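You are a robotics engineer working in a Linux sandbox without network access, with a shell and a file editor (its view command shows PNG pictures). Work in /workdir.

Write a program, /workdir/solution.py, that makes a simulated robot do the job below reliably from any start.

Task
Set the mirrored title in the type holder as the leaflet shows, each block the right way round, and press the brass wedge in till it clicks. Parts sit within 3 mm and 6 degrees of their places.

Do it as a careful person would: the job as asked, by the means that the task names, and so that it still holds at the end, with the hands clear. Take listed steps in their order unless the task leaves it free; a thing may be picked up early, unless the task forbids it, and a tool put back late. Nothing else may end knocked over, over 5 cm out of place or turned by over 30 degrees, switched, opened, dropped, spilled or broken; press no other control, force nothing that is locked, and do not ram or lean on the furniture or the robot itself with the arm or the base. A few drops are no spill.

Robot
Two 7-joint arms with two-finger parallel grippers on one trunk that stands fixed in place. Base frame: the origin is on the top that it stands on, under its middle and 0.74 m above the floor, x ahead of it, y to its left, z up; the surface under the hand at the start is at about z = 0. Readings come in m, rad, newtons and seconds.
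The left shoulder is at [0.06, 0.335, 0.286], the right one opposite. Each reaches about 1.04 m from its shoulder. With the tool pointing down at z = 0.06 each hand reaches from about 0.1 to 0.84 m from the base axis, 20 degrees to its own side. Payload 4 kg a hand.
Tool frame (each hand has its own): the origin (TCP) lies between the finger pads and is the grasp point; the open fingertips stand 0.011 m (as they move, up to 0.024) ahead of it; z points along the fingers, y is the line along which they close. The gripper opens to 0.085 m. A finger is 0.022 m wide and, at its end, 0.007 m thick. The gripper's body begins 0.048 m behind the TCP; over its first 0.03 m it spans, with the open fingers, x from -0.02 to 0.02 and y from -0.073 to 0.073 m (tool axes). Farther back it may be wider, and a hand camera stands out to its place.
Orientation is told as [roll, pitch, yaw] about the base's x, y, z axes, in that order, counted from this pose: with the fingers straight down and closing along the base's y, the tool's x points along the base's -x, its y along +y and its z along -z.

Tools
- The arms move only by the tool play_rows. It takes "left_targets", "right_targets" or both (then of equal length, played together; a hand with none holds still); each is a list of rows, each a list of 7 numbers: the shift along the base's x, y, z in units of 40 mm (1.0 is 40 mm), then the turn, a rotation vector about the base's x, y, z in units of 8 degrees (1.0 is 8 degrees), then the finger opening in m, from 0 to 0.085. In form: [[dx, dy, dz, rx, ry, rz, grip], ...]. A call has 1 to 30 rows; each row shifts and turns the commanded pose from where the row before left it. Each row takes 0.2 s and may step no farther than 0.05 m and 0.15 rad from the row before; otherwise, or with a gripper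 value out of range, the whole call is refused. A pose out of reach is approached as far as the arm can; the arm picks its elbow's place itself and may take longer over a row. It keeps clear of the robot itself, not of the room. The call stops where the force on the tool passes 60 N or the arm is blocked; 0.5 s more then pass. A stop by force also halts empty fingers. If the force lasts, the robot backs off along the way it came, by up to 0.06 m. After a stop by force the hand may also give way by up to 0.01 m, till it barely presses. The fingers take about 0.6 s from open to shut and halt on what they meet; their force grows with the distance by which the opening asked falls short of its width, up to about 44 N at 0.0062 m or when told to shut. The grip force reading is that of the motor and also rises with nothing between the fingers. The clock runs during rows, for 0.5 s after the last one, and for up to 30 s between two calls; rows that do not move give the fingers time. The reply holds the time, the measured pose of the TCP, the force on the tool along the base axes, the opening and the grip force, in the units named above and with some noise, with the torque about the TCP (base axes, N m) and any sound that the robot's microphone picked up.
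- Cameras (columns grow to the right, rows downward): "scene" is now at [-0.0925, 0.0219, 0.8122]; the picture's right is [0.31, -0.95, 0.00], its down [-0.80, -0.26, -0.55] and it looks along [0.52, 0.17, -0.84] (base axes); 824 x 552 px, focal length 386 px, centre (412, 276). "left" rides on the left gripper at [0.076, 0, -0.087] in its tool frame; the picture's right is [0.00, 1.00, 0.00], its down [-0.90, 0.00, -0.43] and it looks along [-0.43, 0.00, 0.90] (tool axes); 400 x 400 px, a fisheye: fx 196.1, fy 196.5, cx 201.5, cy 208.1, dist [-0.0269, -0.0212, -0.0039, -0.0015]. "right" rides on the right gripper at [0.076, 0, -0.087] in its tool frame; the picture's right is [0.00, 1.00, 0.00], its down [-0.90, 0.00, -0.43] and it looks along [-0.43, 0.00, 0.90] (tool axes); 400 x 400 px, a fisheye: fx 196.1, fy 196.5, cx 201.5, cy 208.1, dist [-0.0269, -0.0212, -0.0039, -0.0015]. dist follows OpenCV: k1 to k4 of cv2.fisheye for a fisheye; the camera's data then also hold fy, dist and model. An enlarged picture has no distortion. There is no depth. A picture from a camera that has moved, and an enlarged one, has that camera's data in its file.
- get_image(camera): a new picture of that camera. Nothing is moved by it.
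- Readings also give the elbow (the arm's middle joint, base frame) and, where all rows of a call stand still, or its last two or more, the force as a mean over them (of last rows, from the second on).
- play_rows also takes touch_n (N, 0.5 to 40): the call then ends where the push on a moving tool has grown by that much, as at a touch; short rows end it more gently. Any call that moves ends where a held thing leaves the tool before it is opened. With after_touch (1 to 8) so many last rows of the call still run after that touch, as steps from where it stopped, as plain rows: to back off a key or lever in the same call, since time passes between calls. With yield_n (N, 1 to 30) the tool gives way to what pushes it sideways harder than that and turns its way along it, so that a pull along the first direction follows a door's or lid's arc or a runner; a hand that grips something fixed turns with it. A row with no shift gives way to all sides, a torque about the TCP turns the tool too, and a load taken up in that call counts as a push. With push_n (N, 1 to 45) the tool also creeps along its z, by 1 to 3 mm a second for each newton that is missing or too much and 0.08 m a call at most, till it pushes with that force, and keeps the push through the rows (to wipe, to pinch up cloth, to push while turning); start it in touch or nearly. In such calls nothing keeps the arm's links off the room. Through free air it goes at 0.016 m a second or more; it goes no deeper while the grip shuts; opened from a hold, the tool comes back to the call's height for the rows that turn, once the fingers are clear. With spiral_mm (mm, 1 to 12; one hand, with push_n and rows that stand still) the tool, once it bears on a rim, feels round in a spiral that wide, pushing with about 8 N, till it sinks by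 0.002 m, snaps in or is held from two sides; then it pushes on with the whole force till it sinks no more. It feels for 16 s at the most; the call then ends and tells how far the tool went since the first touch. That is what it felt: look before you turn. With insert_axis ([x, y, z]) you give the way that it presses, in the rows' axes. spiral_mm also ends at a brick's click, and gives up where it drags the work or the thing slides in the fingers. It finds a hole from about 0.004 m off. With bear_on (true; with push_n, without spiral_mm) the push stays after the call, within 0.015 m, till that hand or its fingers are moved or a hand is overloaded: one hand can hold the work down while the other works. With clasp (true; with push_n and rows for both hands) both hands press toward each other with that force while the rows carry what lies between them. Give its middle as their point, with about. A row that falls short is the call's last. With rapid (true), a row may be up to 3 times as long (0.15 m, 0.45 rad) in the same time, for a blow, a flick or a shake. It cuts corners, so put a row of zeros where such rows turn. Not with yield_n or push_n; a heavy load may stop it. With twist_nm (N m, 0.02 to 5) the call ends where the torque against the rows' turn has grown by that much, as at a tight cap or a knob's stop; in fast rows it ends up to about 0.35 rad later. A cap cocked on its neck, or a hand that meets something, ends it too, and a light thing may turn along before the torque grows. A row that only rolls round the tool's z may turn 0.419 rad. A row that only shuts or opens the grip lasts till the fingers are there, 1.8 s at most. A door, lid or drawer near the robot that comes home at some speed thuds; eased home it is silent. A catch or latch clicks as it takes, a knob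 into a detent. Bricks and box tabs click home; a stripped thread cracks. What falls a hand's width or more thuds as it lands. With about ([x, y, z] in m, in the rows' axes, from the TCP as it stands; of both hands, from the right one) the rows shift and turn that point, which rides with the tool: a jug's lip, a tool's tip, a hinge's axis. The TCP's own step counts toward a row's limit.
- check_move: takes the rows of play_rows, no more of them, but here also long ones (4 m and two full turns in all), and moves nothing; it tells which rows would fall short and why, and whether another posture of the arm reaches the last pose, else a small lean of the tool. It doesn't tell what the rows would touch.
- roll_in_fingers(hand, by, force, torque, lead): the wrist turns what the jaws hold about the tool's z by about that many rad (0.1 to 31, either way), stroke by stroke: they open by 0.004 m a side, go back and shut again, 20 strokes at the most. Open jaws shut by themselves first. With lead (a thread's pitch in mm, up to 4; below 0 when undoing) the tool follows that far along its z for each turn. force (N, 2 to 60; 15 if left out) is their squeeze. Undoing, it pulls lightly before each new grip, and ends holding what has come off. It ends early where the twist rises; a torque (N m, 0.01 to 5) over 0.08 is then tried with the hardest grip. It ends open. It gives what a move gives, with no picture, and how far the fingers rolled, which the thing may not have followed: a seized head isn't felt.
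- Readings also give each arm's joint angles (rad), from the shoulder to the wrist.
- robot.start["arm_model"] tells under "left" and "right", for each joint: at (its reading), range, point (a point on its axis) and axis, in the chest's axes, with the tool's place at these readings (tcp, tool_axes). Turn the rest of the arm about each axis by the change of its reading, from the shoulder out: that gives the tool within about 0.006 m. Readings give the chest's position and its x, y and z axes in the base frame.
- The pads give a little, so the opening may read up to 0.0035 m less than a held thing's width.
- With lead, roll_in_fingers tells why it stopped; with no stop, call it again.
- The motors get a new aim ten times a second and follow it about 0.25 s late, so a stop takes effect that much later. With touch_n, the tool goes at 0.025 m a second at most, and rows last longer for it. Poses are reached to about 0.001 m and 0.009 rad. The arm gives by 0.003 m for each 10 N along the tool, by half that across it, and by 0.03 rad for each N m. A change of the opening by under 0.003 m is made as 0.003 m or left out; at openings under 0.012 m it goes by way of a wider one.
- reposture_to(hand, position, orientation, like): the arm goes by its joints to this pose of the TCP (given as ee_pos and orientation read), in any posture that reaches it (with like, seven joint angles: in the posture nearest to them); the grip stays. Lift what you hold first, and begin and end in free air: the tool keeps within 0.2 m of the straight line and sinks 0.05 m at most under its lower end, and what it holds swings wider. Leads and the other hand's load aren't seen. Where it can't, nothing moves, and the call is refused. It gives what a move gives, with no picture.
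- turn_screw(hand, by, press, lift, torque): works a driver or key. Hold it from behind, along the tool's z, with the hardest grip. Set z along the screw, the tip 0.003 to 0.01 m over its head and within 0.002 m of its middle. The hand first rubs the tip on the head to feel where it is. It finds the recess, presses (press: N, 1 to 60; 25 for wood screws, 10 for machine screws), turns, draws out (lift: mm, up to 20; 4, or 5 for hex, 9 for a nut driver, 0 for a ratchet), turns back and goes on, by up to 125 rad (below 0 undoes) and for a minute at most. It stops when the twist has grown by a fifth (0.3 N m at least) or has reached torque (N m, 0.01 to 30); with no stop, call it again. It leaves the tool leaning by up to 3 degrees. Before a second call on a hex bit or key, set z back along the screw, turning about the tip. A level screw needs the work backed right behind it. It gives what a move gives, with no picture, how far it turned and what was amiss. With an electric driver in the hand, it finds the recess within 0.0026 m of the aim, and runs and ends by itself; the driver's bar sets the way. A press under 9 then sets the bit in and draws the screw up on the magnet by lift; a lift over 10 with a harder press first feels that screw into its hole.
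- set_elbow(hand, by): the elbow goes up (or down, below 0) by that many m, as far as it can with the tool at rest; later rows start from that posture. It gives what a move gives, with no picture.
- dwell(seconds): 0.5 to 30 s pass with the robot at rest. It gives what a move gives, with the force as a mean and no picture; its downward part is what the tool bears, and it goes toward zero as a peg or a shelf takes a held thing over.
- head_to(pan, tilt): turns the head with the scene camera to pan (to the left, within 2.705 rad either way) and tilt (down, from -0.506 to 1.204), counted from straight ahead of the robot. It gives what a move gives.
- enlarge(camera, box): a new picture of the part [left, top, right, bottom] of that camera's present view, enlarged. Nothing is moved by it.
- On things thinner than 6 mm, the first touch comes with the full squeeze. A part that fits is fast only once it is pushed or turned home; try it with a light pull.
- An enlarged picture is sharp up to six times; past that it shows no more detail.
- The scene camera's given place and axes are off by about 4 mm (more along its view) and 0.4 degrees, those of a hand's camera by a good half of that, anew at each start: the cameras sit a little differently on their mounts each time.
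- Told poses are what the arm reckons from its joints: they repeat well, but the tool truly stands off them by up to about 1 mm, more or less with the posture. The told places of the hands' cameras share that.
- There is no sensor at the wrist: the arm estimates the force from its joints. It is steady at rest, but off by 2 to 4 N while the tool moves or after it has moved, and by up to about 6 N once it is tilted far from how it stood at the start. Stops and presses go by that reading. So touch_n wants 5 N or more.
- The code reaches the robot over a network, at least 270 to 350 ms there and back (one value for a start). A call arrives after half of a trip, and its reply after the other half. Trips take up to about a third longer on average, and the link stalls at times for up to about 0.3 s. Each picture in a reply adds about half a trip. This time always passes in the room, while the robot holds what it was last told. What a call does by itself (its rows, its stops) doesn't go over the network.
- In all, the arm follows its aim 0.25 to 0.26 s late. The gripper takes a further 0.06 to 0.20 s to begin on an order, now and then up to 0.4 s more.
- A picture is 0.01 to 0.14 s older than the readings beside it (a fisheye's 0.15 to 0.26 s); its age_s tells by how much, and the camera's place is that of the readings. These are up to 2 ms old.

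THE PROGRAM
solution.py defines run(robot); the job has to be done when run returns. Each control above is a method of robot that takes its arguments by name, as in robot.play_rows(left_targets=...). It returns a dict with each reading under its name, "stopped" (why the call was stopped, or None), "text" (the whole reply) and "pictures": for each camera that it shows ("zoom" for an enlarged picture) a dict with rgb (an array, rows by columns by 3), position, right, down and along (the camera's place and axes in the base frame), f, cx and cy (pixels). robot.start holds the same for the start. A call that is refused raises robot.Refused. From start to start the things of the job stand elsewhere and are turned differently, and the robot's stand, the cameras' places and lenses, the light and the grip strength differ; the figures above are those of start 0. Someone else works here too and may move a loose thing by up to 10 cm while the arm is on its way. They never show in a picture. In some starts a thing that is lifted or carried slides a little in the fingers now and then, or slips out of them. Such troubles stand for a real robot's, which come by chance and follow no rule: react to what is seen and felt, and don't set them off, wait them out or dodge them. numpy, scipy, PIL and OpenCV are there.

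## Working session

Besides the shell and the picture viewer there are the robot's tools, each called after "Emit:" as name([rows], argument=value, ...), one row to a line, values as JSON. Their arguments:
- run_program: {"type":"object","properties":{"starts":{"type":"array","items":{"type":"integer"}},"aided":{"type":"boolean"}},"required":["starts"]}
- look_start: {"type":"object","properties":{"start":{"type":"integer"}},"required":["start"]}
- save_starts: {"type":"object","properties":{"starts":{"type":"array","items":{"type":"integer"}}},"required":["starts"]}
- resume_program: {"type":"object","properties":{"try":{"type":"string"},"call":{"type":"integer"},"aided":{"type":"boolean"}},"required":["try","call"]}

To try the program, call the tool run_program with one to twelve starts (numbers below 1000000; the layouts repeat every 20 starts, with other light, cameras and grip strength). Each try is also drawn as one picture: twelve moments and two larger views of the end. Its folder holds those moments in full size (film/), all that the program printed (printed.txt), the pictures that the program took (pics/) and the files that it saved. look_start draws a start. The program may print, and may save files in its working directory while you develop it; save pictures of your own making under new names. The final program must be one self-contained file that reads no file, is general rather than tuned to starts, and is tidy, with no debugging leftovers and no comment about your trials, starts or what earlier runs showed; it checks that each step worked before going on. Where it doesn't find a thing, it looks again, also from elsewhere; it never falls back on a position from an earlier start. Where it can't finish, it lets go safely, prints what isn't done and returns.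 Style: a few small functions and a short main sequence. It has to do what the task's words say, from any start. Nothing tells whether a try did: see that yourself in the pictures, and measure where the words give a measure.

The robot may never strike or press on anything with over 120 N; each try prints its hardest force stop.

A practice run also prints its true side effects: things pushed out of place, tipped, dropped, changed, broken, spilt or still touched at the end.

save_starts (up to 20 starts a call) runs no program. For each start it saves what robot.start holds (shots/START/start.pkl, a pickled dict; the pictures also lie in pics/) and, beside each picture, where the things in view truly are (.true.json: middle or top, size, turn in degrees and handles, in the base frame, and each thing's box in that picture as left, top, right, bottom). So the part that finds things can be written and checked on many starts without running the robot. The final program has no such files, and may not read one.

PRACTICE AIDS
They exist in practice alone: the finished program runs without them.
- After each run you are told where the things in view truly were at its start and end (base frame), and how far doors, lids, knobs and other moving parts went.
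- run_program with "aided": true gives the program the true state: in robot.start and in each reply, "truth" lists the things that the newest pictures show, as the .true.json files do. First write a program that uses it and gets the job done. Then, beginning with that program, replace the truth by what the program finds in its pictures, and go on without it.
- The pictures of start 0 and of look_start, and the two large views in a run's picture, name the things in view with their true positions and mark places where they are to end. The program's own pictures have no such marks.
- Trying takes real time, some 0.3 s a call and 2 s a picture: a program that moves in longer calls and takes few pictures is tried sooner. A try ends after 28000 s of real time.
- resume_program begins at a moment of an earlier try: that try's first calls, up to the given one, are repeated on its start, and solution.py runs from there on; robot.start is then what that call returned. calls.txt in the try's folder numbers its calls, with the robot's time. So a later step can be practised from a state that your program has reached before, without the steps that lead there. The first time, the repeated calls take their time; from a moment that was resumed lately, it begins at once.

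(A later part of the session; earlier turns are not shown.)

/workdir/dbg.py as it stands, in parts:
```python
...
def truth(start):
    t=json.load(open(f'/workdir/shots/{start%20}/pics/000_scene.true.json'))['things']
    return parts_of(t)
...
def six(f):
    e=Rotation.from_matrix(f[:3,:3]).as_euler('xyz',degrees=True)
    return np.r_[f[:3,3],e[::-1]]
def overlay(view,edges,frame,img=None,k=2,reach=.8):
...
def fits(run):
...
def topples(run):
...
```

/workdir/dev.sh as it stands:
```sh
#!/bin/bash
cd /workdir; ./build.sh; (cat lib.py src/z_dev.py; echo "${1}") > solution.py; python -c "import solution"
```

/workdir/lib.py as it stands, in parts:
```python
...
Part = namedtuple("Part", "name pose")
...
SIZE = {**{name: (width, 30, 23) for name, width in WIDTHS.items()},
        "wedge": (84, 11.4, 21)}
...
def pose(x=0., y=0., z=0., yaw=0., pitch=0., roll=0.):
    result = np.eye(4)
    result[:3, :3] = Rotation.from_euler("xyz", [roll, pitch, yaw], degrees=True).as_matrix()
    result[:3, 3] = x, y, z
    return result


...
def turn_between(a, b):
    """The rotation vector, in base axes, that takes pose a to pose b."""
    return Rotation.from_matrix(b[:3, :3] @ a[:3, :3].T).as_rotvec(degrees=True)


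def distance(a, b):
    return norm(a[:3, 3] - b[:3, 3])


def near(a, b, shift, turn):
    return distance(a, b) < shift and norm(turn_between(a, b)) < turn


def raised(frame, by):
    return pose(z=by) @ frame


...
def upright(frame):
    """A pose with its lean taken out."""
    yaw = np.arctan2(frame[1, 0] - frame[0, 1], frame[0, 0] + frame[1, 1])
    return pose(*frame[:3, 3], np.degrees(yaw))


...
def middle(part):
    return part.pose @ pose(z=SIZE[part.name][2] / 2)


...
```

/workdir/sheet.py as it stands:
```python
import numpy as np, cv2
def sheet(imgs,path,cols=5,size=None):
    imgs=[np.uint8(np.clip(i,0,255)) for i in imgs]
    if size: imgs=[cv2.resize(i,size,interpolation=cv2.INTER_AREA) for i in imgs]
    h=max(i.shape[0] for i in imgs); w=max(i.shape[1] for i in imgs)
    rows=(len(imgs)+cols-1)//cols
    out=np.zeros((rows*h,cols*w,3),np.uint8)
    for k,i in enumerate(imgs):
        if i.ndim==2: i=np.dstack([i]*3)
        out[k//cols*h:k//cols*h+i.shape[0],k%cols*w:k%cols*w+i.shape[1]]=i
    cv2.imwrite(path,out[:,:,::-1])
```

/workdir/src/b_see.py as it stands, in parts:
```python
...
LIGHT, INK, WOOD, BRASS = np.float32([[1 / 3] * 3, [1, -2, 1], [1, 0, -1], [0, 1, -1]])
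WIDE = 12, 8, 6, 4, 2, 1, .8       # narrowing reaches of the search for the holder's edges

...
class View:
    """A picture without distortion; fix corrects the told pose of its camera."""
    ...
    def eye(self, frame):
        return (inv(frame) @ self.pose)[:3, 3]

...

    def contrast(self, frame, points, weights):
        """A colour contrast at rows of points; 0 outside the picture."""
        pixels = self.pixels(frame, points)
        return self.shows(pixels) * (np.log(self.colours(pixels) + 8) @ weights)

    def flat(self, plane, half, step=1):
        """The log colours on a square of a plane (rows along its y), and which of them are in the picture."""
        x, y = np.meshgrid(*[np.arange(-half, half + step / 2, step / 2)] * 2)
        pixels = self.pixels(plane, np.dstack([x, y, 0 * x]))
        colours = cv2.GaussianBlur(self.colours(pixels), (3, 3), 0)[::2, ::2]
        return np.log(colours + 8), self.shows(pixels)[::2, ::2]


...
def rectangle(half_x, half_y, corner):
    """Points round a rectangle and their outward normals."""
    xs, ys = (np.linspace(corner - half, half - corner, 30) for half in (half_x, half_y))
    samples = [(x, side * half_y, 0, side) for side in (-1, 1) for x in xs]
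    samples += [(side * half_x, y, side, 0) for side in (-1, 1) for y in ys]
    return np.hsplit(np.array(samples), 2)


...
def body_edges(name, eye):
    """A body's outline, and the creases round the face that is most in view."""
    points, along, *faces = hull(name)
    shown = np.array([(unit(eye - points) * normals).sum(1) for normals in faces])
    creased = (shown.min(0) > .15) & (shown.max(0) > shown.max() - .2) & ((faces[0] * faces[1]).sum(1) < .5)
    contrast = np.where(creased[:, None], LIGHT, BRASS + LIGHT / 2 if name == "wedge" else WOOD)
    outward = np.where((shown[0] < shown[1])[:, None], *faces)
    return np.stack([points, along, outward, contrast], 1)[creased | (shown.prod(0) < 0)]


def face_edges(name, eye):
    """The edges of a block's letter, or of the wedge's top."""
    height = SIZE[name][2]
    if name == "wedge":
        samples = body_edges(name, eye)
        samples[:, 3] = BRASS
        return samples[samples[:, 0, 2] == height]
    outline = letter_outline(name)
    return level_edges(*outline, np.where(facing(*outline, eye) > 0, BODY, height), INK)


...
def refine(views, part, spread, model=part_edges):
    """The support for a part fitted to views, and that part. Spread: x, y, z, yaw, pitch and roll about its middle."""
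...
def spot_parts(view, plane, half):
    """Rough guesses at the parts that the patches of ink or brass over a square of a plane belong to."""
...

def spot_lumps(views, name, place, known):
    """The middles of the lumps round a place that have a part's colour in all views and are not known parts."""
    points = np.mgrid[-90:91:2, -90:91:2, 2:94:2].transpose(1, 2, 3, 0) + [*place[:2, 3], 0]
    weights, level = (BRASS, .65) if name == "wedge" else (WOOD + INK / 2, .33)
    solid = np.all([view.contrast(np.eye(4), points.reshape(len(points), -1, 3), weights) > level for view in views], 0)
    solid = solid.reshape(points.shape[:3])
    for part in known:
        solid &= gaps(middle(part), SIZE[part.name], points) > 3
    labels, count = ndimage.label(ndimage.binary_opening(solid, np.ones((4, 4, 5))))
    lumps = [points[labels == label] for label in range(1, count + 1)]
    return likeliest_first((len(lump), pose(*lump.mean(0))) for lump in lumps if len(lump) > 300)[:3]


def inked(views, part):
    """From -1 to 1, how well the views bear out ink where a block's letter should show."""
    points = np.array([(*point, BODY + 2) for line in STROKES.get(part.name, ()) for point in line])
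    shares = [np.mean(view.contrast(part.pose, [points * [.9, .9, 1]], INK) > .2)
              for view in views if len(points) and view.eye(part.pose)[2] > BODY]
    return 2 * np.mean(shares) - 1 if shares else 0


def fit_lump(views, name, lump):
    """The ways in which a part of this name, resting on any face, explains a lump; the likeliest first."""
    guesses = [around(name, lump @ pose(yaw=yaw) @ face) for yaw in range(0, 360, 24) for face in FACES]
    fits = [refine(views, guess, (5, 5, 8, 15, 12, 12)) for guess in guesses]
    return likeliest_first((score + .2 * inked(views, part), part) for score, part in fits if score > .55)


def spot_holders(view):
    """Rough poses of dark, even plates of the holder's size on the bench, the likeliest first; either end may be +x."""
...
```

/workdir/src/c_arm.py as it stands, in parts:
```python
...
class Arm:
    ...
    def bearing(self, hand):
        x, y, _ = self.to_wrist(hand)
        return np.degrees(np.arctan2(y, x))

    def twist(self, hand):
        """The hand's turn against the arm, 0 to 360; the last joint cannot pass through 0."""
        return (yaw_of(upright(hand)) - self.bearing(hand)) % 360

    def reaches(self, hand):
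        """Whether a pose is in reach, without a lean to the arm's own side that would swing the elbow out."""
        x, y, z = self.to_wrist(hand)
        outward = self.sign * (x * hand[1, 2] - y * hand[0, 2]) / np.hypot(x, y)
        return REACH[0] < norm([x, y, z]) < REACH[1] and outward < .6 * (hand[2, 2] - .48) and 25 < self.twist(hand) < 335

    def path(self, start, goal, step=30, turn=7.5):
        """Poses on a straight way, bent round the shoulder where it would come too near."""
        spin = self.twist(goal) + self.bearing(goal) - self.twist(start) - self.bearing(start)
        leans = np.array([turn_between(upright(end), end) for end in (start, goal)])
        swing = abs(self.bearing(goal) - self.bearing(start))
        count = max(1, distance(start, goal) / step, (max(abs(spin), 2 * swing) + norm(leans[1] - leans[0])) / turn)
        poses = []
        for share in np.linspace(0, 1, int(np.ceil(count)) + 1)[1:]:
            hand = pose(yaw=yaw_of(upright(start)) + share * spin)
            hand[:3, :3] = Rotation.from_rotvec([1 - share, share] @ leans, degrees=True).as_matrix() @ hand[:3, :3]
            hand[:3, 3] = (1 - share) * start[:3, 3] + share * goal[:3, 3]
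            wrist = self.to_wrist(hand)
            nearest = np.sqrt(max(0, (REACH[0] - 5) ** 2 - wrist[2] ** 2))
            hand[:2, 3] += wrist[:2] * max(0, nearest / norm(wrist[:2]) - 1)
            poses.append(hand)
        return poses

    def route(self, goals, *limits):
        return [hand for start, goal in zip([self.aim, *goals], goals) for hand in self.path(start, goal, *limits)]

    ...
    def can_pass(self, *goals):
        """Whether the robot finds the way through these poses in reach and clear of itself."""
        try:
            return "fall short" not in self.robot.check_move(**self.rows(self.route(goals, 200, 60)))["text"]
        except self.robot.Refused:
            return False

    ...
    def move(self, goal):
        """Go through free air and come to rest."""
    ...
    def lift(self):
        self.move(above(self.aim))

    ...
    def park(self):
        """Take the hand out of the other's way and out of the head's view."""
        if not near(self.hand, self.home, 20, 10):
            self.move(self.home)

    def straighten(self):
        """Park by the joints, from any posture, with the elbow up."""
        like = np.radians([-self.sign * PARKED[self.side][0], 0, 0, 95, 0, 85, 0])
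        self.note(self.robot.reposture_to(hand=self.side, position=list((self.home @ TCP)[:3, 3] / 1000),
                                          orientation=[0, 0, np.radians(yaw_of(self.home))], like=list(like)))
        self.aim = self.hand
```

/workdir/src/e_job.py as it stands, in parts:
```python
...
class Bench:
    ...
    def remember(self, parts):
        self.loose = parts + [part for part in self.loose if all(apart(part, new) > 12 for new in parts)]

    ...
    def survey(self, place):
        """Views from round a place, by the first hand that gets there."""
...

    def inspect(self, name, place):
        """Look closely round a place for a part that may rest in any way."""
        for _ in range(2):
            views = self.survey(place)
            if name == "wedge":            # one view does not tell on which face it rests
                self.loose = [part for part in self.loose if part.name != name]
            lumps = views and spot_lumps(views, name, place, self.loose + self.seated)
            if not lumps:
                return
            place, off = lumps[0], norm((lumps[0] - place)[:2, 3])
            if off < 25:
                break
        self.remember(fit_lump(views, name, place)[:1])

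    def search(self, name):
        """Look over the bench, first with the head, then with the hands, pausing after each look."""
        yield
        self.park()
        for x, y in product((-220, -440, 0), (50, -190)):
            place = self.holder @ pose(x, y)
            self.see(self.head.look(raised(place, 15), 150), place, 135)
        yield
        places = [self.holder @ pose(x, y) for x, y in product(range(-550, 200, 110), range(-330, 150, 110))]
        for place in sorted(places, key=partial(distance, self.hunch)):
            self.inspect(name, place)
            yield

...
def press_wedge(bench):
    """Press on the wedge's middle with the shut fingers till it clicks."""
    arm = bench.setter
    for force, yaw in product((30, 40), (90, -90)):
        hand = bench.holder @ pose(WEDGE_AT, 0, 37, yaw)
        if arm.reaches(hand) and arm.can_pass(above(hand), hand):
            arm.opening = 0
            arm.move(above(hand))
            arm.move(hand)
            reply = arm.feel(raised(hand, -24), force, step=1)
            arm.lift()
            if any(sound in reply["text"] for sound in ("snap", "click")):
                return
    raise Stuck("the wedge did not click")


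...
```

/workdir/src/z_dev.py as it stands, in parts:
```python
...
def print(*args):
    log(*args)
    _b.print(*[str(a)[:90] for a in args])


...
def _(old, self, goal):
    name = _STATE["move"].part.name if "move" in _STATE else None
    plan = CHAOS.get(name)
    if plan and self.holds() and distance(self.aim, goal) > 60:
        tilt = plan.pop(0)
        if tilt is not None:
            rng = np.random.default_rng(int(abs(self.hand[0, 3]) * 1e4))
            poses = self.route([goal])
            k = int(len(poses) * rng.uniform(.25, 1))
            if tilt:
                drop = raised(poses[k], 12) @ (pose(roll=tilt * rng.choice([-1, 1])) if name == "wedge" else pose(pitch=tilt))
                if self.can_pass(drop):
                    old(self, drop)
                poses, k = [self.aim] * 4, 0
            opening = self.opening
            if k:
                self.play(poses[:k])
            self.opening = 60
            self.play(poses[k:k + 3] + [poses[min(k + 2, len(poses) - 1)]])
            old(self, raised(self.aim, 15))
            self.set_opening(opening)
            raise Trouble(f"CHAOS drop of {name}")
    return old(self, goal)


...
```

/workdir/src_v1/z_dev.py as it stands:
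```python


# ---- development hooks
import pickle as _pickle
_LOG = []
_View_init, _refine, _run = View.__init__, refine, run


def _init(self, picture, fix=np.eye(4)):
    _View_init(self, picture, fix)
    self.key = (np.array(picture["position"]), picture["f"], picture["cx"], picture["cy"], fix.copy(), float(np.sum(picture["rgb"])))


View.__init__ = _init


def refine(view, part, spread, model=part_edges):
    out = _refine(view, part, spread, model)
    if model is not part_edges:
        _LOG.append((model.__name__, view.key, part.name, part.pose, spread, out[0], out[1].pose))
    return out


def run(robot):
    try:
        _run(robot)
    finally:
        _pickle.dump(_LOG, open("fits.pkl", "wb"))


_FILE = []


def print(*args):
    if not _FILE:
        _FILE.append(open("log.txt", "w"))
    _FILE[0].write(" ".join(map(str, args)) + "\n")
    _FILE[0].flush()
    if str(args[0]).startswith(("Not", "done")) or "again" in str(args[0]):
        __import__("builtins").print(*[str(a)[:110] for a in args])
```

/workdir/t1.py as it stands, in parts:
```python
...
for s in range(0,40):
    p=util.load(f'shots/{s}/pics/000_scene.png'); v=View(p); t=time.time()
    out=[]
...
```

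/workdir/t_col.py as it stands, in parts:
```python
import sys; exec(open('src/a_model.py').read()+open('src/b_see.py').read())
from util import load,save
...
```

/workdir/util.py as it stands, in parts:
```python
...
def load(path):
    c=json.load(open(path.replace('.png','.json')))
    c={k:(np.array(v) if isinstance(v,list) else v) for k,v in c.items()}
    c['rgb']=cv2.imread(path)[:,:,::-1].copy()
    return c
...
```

View /workdir/runs/016_start0/film.png

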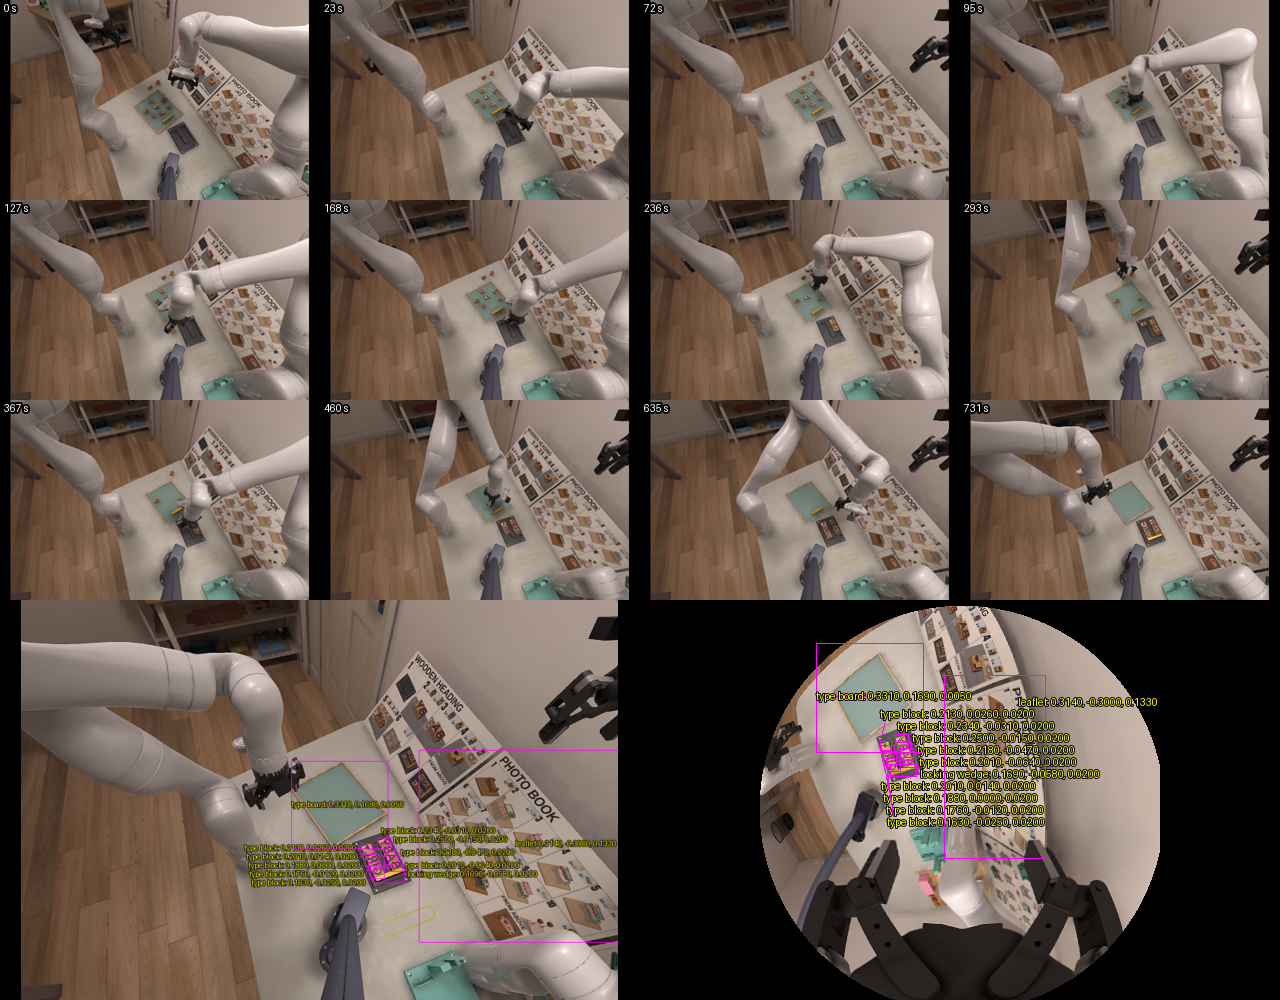

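```bash
cd /workdir && cat > t13.py <<'E'
from dbg import *
ims=[]
for s in (0,2,5,8,12,15,3,9):
    f=f'shots/{s}/pics/000_scene.png'
    p=util.load(f); v=View(p)
    g=spot_holders(v)[0]
    T=truth(s); c=np.mean([t.pose[:3,3] for t in T],0)
    h=g if (inv(g)@np.r_[c,1])[0]<0 else g@pose(yaw=180)
    col,sh=v.flat(h@pose(-160,-30),500,2.5)
    im=np.uint8(np.clip((np.exp(col)-8)*1.3*sh[...,None],0,255))[::-1].copy()
    cv2.rectangle(im,(200-72,200-72),(200+72,200+72),(255,0,0),1)
    cv2.putText(im,f'{s} {six(h)[[0,1,3]].round()}',(5,20),0,.5,(255,255,0),1)
    ims.append(im)
sheet(ims,'v/a.png',4)
E
python t13.py; grep -c . runs/016_start4/printed.txt; ls runs/016_start4/pics | head -30
```

```text
21
000_left.json
000_left.png
000_right.json
000_right.png
000_scene.json
000_scene.png
006_scene.json
006_scene.png
007_zoom.json
007_zoom.png
011_zoom.json
011_zoom.png
013_zoom.json
013_zoom.png
016_zoom.json
016_zoom.png
024_zoom.json
024_zoom.png
027_zoom.json
027_zoom.png
029_zoom.json
029_zoom.png
```

View /workdir/v/a.png

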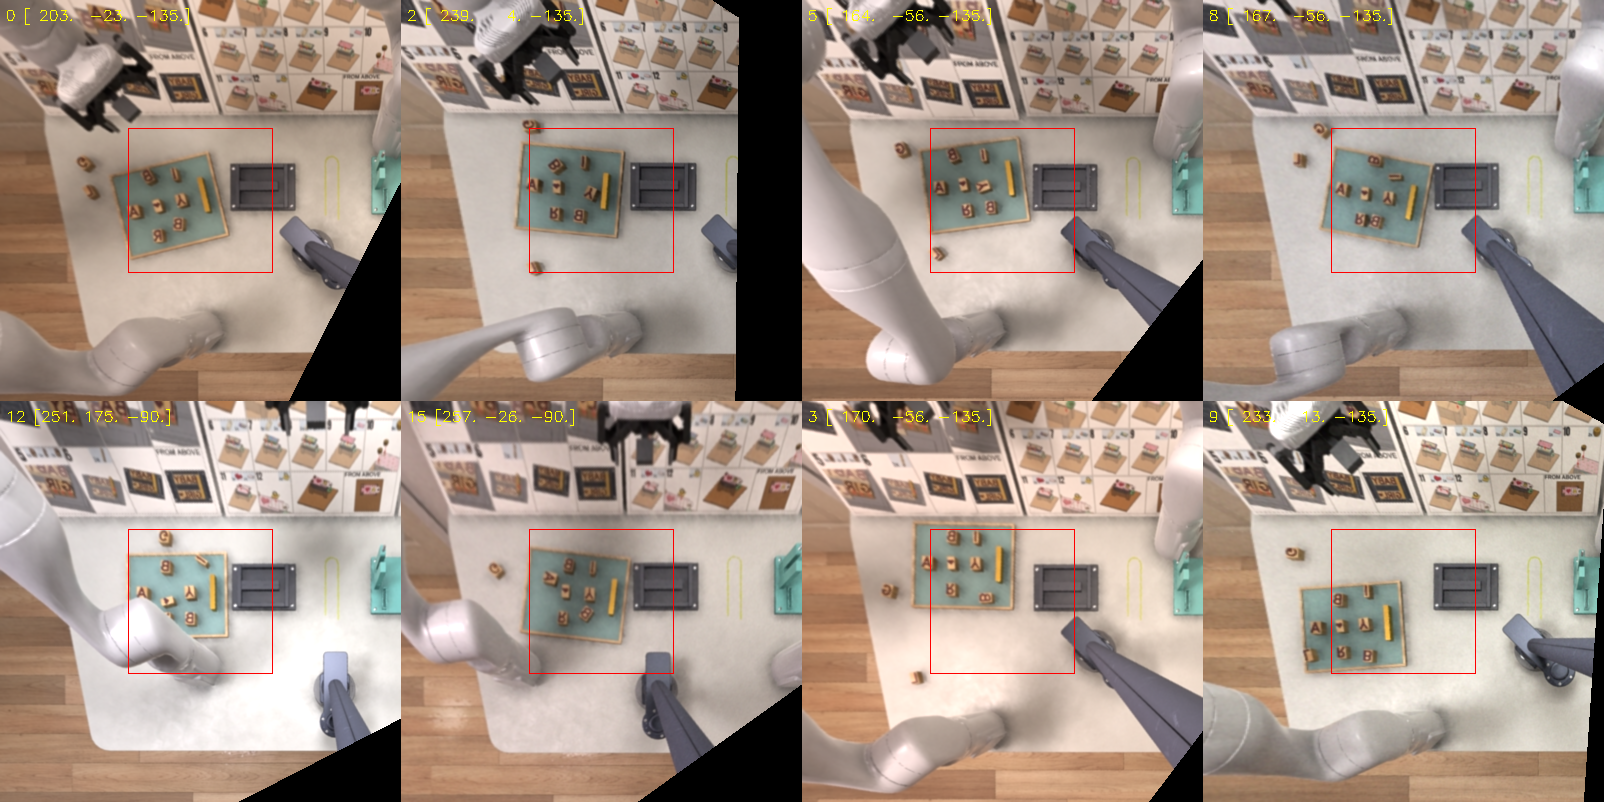

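View /workdir/runs/016_start4/film.png

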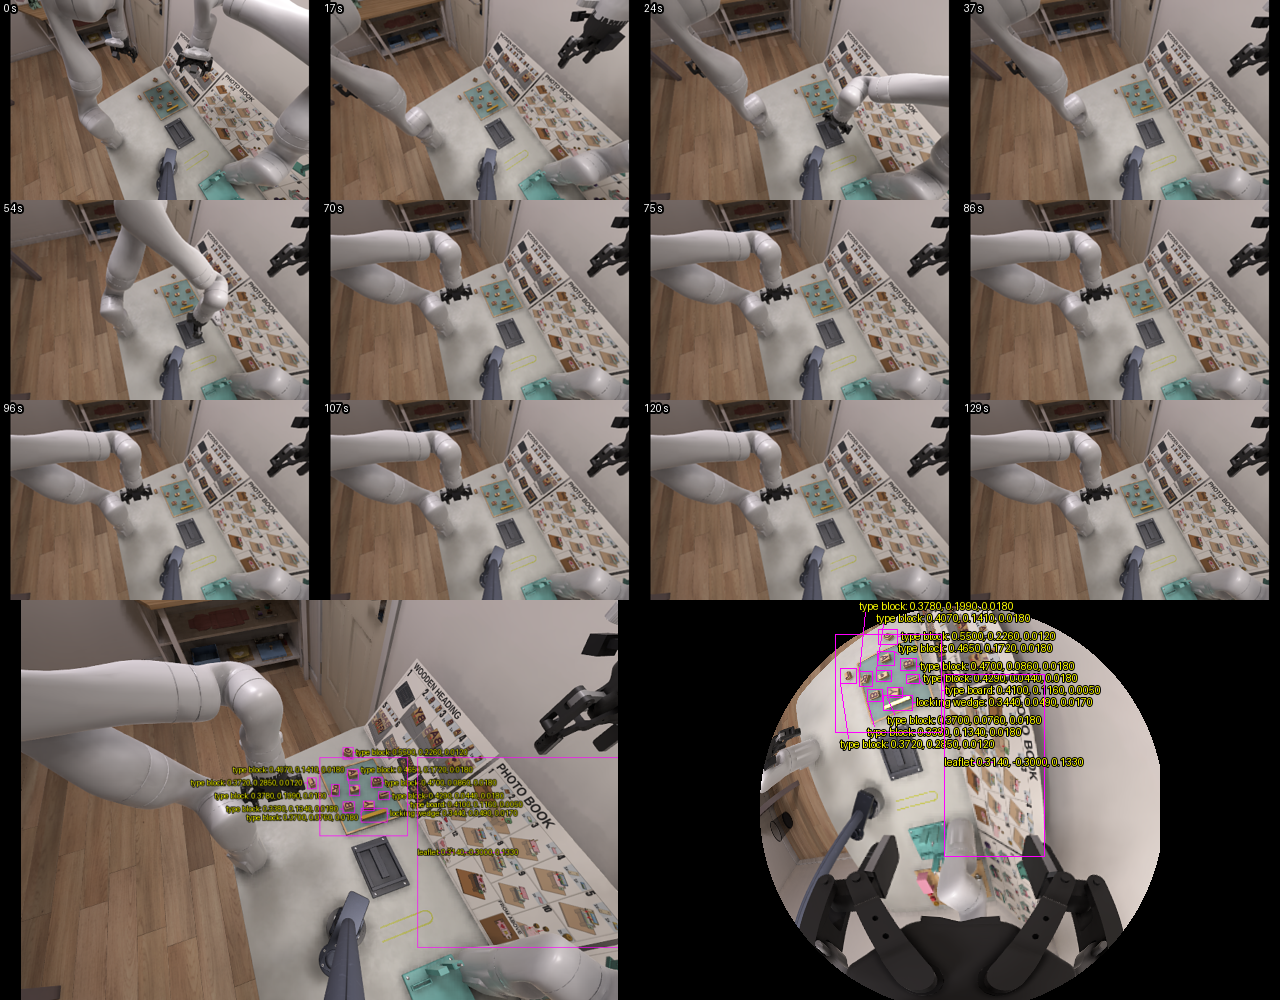

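```bash
cd /workdir && python - <<'E'
c=open('src/c_arm.py').read()
i=c.index('    def path('); j=c.index('    def route')
c=c[:i]+'''    def path(self, start, goal, step=30, turn=7.5):
        """Poses on a way that curves round the shoulder."""
        ends = []
        for end in start, goal:
            x, y, z = end[:3, 3] - self.shoulder
            ends.append([np.hypot(x, y), z, np.degrees(np.arctan2(y, x)), self.twist(end) + self.bearing(end),
                         *turn_between(upright(end), end)])
        _, _, swing, spin, *tilt = abs(np.subtract(*ends))
        count = np.ceil(max(1, distance(start, goal) / step, (max(spin, 2 * swing) + norm(tilt)) / turn))
        poses = []
        for radius, z, bearing, yaw, *lean in np.linspace(*ends, int(count) + 1)[1:]:
            hand = pose(*self.shoulder, bearing) @ pose(radius, 0, z, yaw - bearing)
            hand[:3, :3] = Rotation.from_rotvec(lean, degrees=True).as_matrix() @ hand[:3, :3]
            poses.append(hand)
        return poses

'''+c[j:]
c=c.replace('''        if not near(self.hand, self.home, 20, 10):
            self.move(self.home)
''','''        try:
            if not near(self.hand, self.home, 20, 10):
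                self.move(self.home)
        except Trouble:
            self.lift()
            self.straighten()
''')
open('src/c_arm.py','w').write(c)
e=open('src/e_job.py').read()
e=e.replace('''    arm = bench.setter
    for force, yaw in''','''    arm = bench.setter
    bench.park(but=arm)
    for force, yaw in''')
e=e.replace("range(-550, 200, 110)","range(-440, 200, 110)")
open('src/e_job.py','w').write(e)
b=open('src/b_see.py').read()
b=b.replace("        samples[:, 3] = BRASS\n","")
b=b.replace("BRASS + LIGHT / 2 if","BRASS + LIGHT * SHARE if").replace("WIDE = 12","SHARE = .5\nWIDE = 12")
open('src/b_see.py','w').write(b)
z=open('src/z_dev.py').read()
z=z.replace('''                drop = raised(poses[k], 12) @ (pose(roll=tilt * rng.choice([-1, 1])) if name == "wedge" else pose(pitch=tilt))
                if self.can_pass(drop):
                    old(self, drop)
''','''                drops = [raised(poses[k], 12) @ (pose(roll=t) if name == "wedge" else pose(pitch=t)) for t in (tilt, -tilt, tilt / 2, -tilt / 2, 0)]
                old(self, next(d for d in drops if self.reaches(d) and self.can_pass(d)))
''')
open('src/z_dev.py','w').write(z)
E
./build.sh
cat > t14.py <<'E'
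from dbg import *
import multiprocessing as mp, os
cv2.setNumThreads(1)
def job(r):
    F=[f for f in fits(r) if f['name']=='wedge']; out=[]
    for share in (0,.25,.5):
        lib.SHARE=share
        H=[f for f in F if f['model']=='held_edges'][-5:]
        if not H: return None
        row=[max(refine([f['view']],Part('wedge',f['p0']),f['spread'],held_edges)[0] for f in H)]
        row+=[refine([f['view']],Part('wedge',f['p0']),f['spread'],face_edges)[0] for f in F if f['model']=='face_edges'][-2:]
        out.append(row)
    return out
if __name__=='__main__':
    R=mp.Pool().map(job,[os.path.basename(r) for r in sorted(glob.glob('runs/01[23]*'))])
    R=np.array([r for r in R if r and len(r[0])==3]); print(R.mean(0),R.min(0),sep='\n')
    ims=[]
    for t in topples('016_start0')[:3]:
        v=t['views'][1]; plane=pose(*t['place'][:2,3],3,-135)
        G=list(spot_parts(v,plane,85))
        fs=[refine([v],g,(4,4,4,8,.1,.1)) for g in G]
        print(t['name'],[(p.name,round(s,2),six(p.pose)[:4]) for s,p in fs if distance(p.pose,plane)<20])
        s,p=max([f for f in fs if distance(f[1].pose,plane)<20],key=lambda f:f[0])
        ims.append(overlay(v,partial(part_edges,p.name),p.pose,k=2)[200:600,200:600])
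    sheet(ims,'v/a.png',3)
E
OMP_NUM_THREADS=1 python t14.py
```

```text
[[0.85 0.72 1.  ]
 [0.88 0.76 1.  ]
 [0.82 0.85 1.  ]]
[[0.7  0.62 1.  ]
 [0.76 0.57 1.  ]
 [0.74 0.41 1.  ]]
Y [('Y', np.float64(0.91), array([ 151.68,   65.5 ,   -0.97, -135.35])), ('Y', np.float64(0.89), array([ 151.67,   65.49,   -1.09, -135.54])), ('I', np.float64(0.29), array([ 153.85,   68.6 ,    2.4 , -115.67]))]
L [('L', np.float64(0.99), array([ 307.2 ,  136.14,    3.94, -135.18])), ('I', np.float64(0.55), array([ 303.41,  132.2 ,    3.75, -136.01])), ('L', np.float64(0.97), array([ 307.19,  136.11,    3.89, -135.43]))]
G [('G', np.float64(0.9), array([306.86, 135.13,   3.74, -90.68])), ('B', np.float64(0.45), array([306.36, 135.13,   3.29,  93.62])), ('B', np.float64(0.47), array([306.67, 135.91,   3.  , -90.85]))]
```

View /workdir/v/a.png

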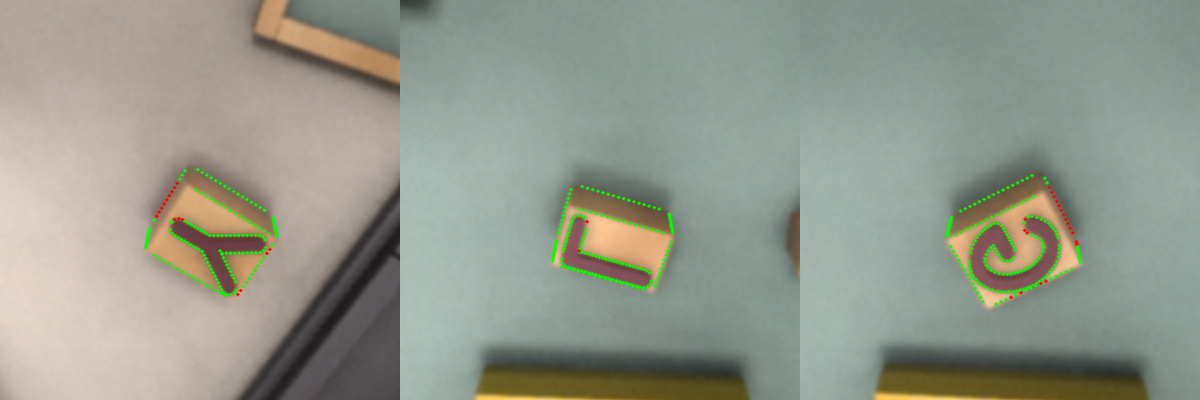

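```bash
cd /workdir && python - <<'E'
b=open('src/b_see.py').read()
i=b.index('def spot_lumps'); j=b.index('def inked')
b=b[:i]+'''def spot_lumps(views, name, place, known):
    """The middles of the lumps round a place, nearest first, that have a part's colour in all views and are not known parts."""
    points = np.mgrid[-90:91:2, -90:91:2, 2:94:2].transpose(1, 2, 3, 0) + [*place[:2, 3], 0]
    weights, level = (BRASS, .6) if name == "wedge" else (WOOD + INK / 2, .33)
    coloured, unexplained = True, 0
    for view in views:
        free = np.ones(view.rgb.shape[:2], np.uint8)
        for part in known if name != "wedge" else ():
            box = np.array([*product((-.55, .55), repeat=3)]) * SIZE[part.name]
            cv2.fillConvexPoly(free, cv2.convexHull(np.int32(view.pixels(middle(part), box))), 0)
        pixels = view.pixels(np.eye(4), points.reshape(len(points), -1, 3))
        coloured &= view.contrast(pixels, weights) > level
        unexplained += cv2.remap(free, np.float32(pixels), None, cv2.INTER_NEAREST)
    solid = (coloured & (unexplained > 1)).reshape(points.shape[:3])
    labels, count = ndimage.label(ndimage.binary_opening(solid, np.ones((4, 4, 5))))
    lumps = [points[labels == label] for label in range(1, count + 1)]
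    return sorted((pose(*lump.mean(0)) for lump in lumps if len(lump) > 300), key=partial(distance, place))[:3]


'''+b[j:]
b=b.replace('''    def contrast(self, frame, points, weights):
        """A colour contrast at rows of points; 0 outside the picture."""
        pixels = self.pixels(frame, points)
''','''    def contrast(self, pixels, weights):
        """A colour contrast at rows of pixels; 0 outside the picture."""
''')
b=b.replace("view.contrast(part.pose, [points * [.9, .9, 1]], INK)","view.contrast(view.pixels(part.pose, [points * [.9, .9, 1]]), INK)")
b=b.replace("SHARE = .5","SHARE = .25")
open('src/b_see.py','w').write(b)
e=open('src/e_job.py').read()
i=e.index('    def inspect'); j=e.index('    def search')
e=e[:i]+'''    def inspect(self, name, place, may_step=True):
        """Look closely round a place for a part that may rest on any face."""
        views = self.survey(place)
        self.loose = [part for part in self.loose if part.name != name]
        for lump in spot_lumps(views, name, place, self.loose + self.seated) if views else ():
            if may_step and norm((lump - place)[:2, 3]) > 30:
                return self.inspect(name, lump, may_step=False)
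            parts = fit_lump(views, name, lump)
            if parts:
                return self.remember(parts[:1])

'''+e[j:]
open('src/e_job.py','w').write(e)
E
./dev.sh 'CHAOS.update(wedge=[35,0], A=[45], L=[0], G=[45], I=[45])'
```

```text
(no output)
```

Emit:
run_program(starts=[4,15], aided=true)

```text
start 4: the program ran to its end; ended at 1530 s after 610 calls; force stops 0; side effects: none; picture: runs/017_start4/film.png
truly, at the start (base frame, m): type block middle [0.37, 0.076, 0.018], turned 27.0 degrees; type block middle [0.47, 0.086, 0.018], turned -138.0 degrees; type block middle [0.465, 0.172, 0.018], turned -136.0 degrees; type block middle [0.338, 0.134, 0.018], turned -136.0 degrees; type block middle [0.407, 0.141, 0.018], turned 47.0 degrees; type block middle [0.372, 0.285, 0.012], turned -39.0 degrees; type block middle [0.378, 0.199, 0.018], turned -78.0 degrees; type block middle [0.429, 0.044, 0.018], turned -133.0 degrees; type block middle [0.55, 0.226, 0.012], turned 169.0 degrees; locking wedge middle [0.344, 0.049, 0.017], turned -134.0 degrees; leaflet middle [0.618, 0.004, 0.133], turned -135.0 degrees; type board middle [0.41, 0.116, 0.005], turned -134.0 degrees; leaflet middle [0.314, -0.3, 0.133], turned -135.0 degrees
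truly, at the end (base frame, m): type block middle [0.251, -0.015, 0.02], turned -135.0 degrees; type block middle [0.201, -0.064, 0.02], turned -135.0 degrees; type block middle [0.217, -0.047, 0.02], turned -135.0 degrees; type block middle [0.234, -0.031, 0.02], turned -135.0 degrees; type block middle [0.214, 0.026, 0.02], turned -135.0 degrees; type block middle [0.201, 0.014, 0.02], turned -135.0 degrees; type block middle [0.187, 0.0, 0.02], turned -135.0 degrees; type block middle [0.361, 0.065, 0.021], turned 35.0 degrees; type block middle [0.55, 0.226, 0.012], turned 169.0 degrees; locking wedge middle [0.345, 0.049, 0.017], turned -134.0 degrees; leaflet middle [0.314, -0.3, 0.133], turned -135.0 degrees
CHAOS drop of A; trying again
CHAOS drop of L; trying again
stopped in row 8 (right hand): the held thing left the tool; the commanded pose is now the
CHAOS drop of I; trying again
the fingers did not get hold of I; trying again
there is no room for the fingers round I; trying again
there is no room for the fingers round I; trying again
there is no room for the fingers round I; trying again
there is no room for the fingers round I; trying again
there is no room for the fingers round I; trying again
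there is no room for the fingers round I; trying again
there is no room for the fingers round I; trying again
there is no room for the fingers round I; trying again
there is no room for the fingers round I; trying again
there is no room for the fingers round I; trying again
there is no room for the fingers round I; trying again
there is no room for the fingers round I; trying again
there is no room for the fingers round I; trying again
there is no room for the fingers round I; trying again
there is no room for the fingers round I; trying again
there is no room for the fingers round I; trying again
there is no room for the fingers round I; trying again
there is no room for the fingers round I; trying again
Not finished: I could not be set

start 15: the program ran to its end; ended at 280 s after 151 calls; force stops 0; side effects: none; picture: runs/017_start15/film.png
truly, at the start (base frame, m): type block middle [0.233, 0.16, 0.018], turned 86.0 degrees; type block middle [0.304, 0.21, 0.018], turned -101.0 degrees; type block middle [0.273, 0.255, 0.018], turned 165.0 degrees; type block middle [0.187, 0.168, 0.018], turned -125.0 degrees; type block middle [0.24, 0.217, 0.018], turned -93.0 degrees; type block middle [0.156, 0.401, 0.012], turned 100.0 degrees; type block middle [0.177, 0.225, 0.018], turned 84.0 degrees; type block middle [0.297, 0.152, 0.018], turned -96.0 degrees; type block middle [0.297, 0.39, 0.012], turned 136.0 degrees; locking wedge middle [0.227, 0.104, 0.017], turned -97.0 degrees; leaflet middle [0.534, -0.14, 0.133], turned -90.0 degrees; type board middle [0.238, 0.197, 0.005], turned -97.0 degrees; leaflet middle [0.534, 0.29, 0.133], turned -90.0 degrees; tie ribbon middle [0.264, -0.195, 0.001]; door lever middle [0.672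, 0.911, 0.281], turned to -0.0 degrees (shut 0.0, open 40.0)
truly, at the end (base frame, m): type block middle [0.288, 0.016, 0.02], turned -90.0 degrees; type block middle [0.304, 0.21, 0.018], turned -101.0 degrees; type block middle [0.371, -0.004, 0.013], turned 51.0 degrees; type block middle [0.287, -0.006, 0.02], turned -90.0 degrees; type block middle [0.24, 0.217, 0.018], turned -93.0 degrees; type block middle [0.156, 0.401, 0.012], turned 100.0 degrees; type block middle [0.177, 0.225, 0.018], turned 84.0 degrees; type block middle [0.297, 0.152, 0.018], turned -96.0 degrees; type block middle [0.297, 0.39, 0.012], turned 136.0 degrees; locking wedge middle [0.227, 0.104, 0.017], turned -97.0 degrees
truly, parts that move: door lever turns from 0 (shut) to 40 (open) degrees: -0 at the start, -0 to -0 on the way, -0 at the end
CHAOS drop of A; trying again
the right hand does not get there; trying again
the right hand does not get there; trying again
the right hand does not get there; trying again
the right hand does not get there; trying again
the right hand does not get there; trying again
the right hand does not get there; trying again
the right hand does not get there; trying again
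the right hand does not get there; trying again
the right hand does not get there; trying again
the right hand does not get there; trying again
the right hand does not get there; trying again
the right hand does not get there; trying again
the right hand does not get there; trying again
the right hand does not get there; trying again
the right hand does not get there; trying again
the right hand does not get there; trying again
the right hand does not get there; trying again
the right hand does not get there; trying again
Not finished: A could not be set
```

```bash
cd /workdir && for r in 017_start4 017_start15; do echo == $r; grep -v "seated.*True\|feel 6\|grip \|calibrate" runs/$r/log.txt | sed 's/np.float64//' | cut -c1-200 | awk '/drop of/{f=1} f' | head -64; done
```

```text
== 017_start4
   149 CHAOS drop of A; trying again
   166    lumps A [301.0, 37.0] [[295.0, 26.0, 19.0]]
   166    stray A [([294.2, 25.5, 23.6, -114.8, -0.6, -179.5], (0.88))]
   177 PLAN A A right  [294.2, 25.5, 23.6, -114.8, -0.6, -179.5] -> [236.7, 150.5, 15.5, 70.9, 90.0, 26.1] leans 31 60 cpu 5
   188    hover [-0.1, 0.3, 0.2, -0.4, 0.0, 0.0]
   192    feel 8 [-0.0, -0.1, 0.3] None 
   229    lumps A [244.0, 158.0] [[245.0, 158.0, 17.0]]
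   229    stray A [([237.2, 151.0, 12.7, 28.6, -89.1, -163.4], (0.81))]
   244 PLAN A A right  [237.2, 151.0, 12.7, 28.6, -89.1, -163.4] -> [238.0, 222.3, 3.1, 179.8, 0.0, -0.0] leans 31 60 cpu 1
   252    hover [-1.0, 0.1, -0.9, -0.0, 0.0, -0.1]
   256    feel 8 [-0.1, 0.2, 0.0] None 
   292    lumps A [237.0, 222.0] [[237.0, 222.0, 16.0]]
   292    stray A [([237.3, 222.2, 0.5, 179.2, -0.3, 0.0], (0.97))]
   292 PLAN A A right last [237.3, 222.2, 0.5, 179.2, -0.3, 0.0] -> [217.8, -47.9, 8.0, -135.2, 0.0, -0.0] leans 0 0 cpu 0
   307    hover [0.8, 0.2, -1.2, -0.2, 0.0, 0.0]
   311    feel 8 [-0.9, -0.2, -0.4] None 
   329 PLAN B B right last [475.2, 85.0, 0.3, -138.5, 0.0, -0.0] -> [201.1, -64.5, 8.0, -135.2, 0.0, -0.0] leans 0 0 cpu 0
   333    hover [3.7, -3.0, 5.6, -0.1, -0.0, 0.0]
   338    feel 8 [-0.0, 0.3, 0.5] None 
   361 PLAN heart heart right  [407.3, 139.9, 5.6, 46.1, -0.0, 0.0] -> [350.8, 122.9, 3.0, -90.2, 0.0, 0.0] leans 0 0 cpu 2
   368    hover [-0.3, 0.3, -0.4, 0.2, -0.0, 0.0]
   373    feel 8 [-0.2, 0.6, -0.4] None 
   404    lumps heart [350.0, 123.0] [[351.0, 122.0, 20.0]]
   404    stray heart [([350.8, 122.2, 6.9, -90.2, 0.1, 0.4], (0.91))]
   404 PLAN heart heart right last [350.8, 122.2, 6.9, -90.2, 0.1, 0.4] -> [213.9, 25.6, 8.0, -135.2, 0.0, -0.0] leans 0 0 cpu 0
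   419    hover [0.7, 0.6, -0.9, 0.2, 0.0, -0.0]
   423    feel 8 [-0.2, -0.5, -0.0] None 
   441 PLAN L L right last [373.7, 284.8, -0.1, -40.5, -0.0, -0.0] -> [201.4, 13.2, 8.0, -135.2, 0.0, -0.0] leans 0 0 cpu 0
   445    hover [-0.2, -0.9, -0.3, 0.6, 0.0, 0.0]
   450    feel 8 [0.2, 0.2, -0.6] None 
   461 CHAOS drop of L; trying again
   477    lumps L [258.0, 110.0] [[196.0, 144.0, 14.0]]
   497    lumps L [196.0, 144.0] [[196.0, 144.0, 14.0]]
   497    stray L [([189.9, 135.0, 9.9, -118.0, 87.6, -175.0], (0.9))]
   513 PLAN L L right  [189.9, 135.0, 9.9, -118.0, 87.6, -175.0] -> [386.1, 87.4, 3.0, -45.2, 0.0, 0.0] leans 32 60 cpu 3
   521    hover [0.6, -0.0, -0.6, 0.0, -0.0, 0.8]
   526    feel 8 [-0.1, -0.2, -1.2] None 
   560    lumps L [387.0, 87.0] [[386.0, 88.0, 21.0]]
   560    stray L [([385.9, 87.8, 6.4, -45.5, -0.2, 0.4], (0.93))]
   560 PLAN L L right last [385.9, 87.8, 6.4, -45.5, -0.2, 0.4] -> [201.4, 13.2, 8.0, -135.2, 0.0, -0.0] leans 0 0 cpu 0
   571    hover [0.8, -0.1, -0.9, 0.2, 0.2, -0.4]
   576    feel 8 [0.4, 0.6, 0.1] None 
   594 PLAN R R right last [379.3, 198.7, 6.8, -78.3, -0.0, -0.0] -> [187.6, -0.5, 8.0, -135.2, 0.0, -0.0] leans 0 0 cpu 0
   598    hover [0.5, 0.4, -1.2, -0.0, 0.0, -0.0]
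   602    feel 8 [-0.3, -0.5, 0.1] None 
   608 stopped in row 8 (right hand): the held thing left the tool; the commanded pose is now the measured one; trying again
   624    lumps R [261.0, 86.0] [[268.0, 95.0, 14.0]]
   624    stray R [([267.3, 99.4, 10.1, -106.4, -5.8, -11.7], (0.82))]
   624 PLAN R R right last [267.3, 99.4, 10.1, -106.4, -5.8, -11.7] -> [187.6, -0.5, 8.0, -135.2, 0.0, -0.0] leans 13 0 cpu 0
   640    hover [0.6, 0.4, -1.0, 0.0, 0.0, -0.0]
   645    feel 8 [0.5, 0.2, 0.0] None 
   662 PLAN I I right last [429.7, 41.8, 2.9, 46.2, -0.0, 0.0] -> [175.9, -12.1, 8.0, -135.2, 0.0, -0.0] leans 0 0 cpu 0
   666    hover [1.1, 1.0, 2.6, -0.1, -0.0, -0.0]
   671    feel 8 [0.0, 0.2, -0.4] None 
   684 CHAOS drop of I; trying again
   702    lumps I [371.0, 46.0] [[363.0, 63.0, 27.0]]
   702    stray I [([367.6, 55.2, 21.1, -146.2, 0.5, 90.1], (0.87))]
   715 PLAN I I right  [367.6, 55.2, 21.1, -146.2, 0.5, 90.1] -> [350.8, 122.9, 3.0, -45.2, 0.0, 0.0] leans 60 30 cpu 2
   723    hover [0.0, 1.4, 0.6, 0.0, 1.0, -0.0]
   728    feel 8 [-1.3, 2.4, 5.0] stopped in row 6 (right hand): 
   731 the fingers did not get hold of I; trying again
   746    lumps I [358.0, 68.0] [[362.0, 64.0, 29.0]]
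   746    stray I [([367.7, 55.1, 20.9, 35.2, -0.0, -90.0], (0.86))]
   763 PLAN I I right  [367.7, 55.1, 20.9, -144.8, 0.0, 90.0] -> [350.8, 122.9, 3.0, 89.8, -0.0, -0.0] leans 30 60 cpu 3
== 017_start15
   153 CHAOS drop of A; trying again
   168    lumps A [295.0, 86.0] [[301.0, 109.0, 22.0]]
   168    stray A [([300.5, 110.2, 29.2, 16.8, -1.2, 179.5], (0.92))]
   179 PLAN A A right  [300.5, 110.2, 29.2, 16.8, -1.2, 179.5] -> [370.9, 6.5, 15.6, 62.9, 89.9, 153.2] leans 31 60 cpu 3
   190    hover [0.1, -0.1, 0.1, 0.1, -0.0, 0.0]
   195    feel 8 [0.8, -0.5, -0.8] None 
   223 the right hand does not get there; trying again
   226 the right hand does not get there; trying again
   229 the right hand does not get there; trying again
   232 the right hand does not get there; trying again
   235 the right hand does not get there; trying again
   238 the right hand does not get there; trying again
   242 the right hand does not get there; trying again
   244 the right hand does not get there; trying again
   248 the right hand does not get there; trying again
   250 the right hand does not get there; trying again
   254 the right hand does not get there; trying again
   257 the right hand does not get there; trying again
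   260 the right hand does not get there; trying again
   263 the right hand does not get there; trying again
   266 the right hand does not get there; trying again
   269 the right hand does not get there; trying again
   272 the right hand does not get there; trying again
   275 the right hand does not get there; trying again
   275 Not finished: A could not be set
```

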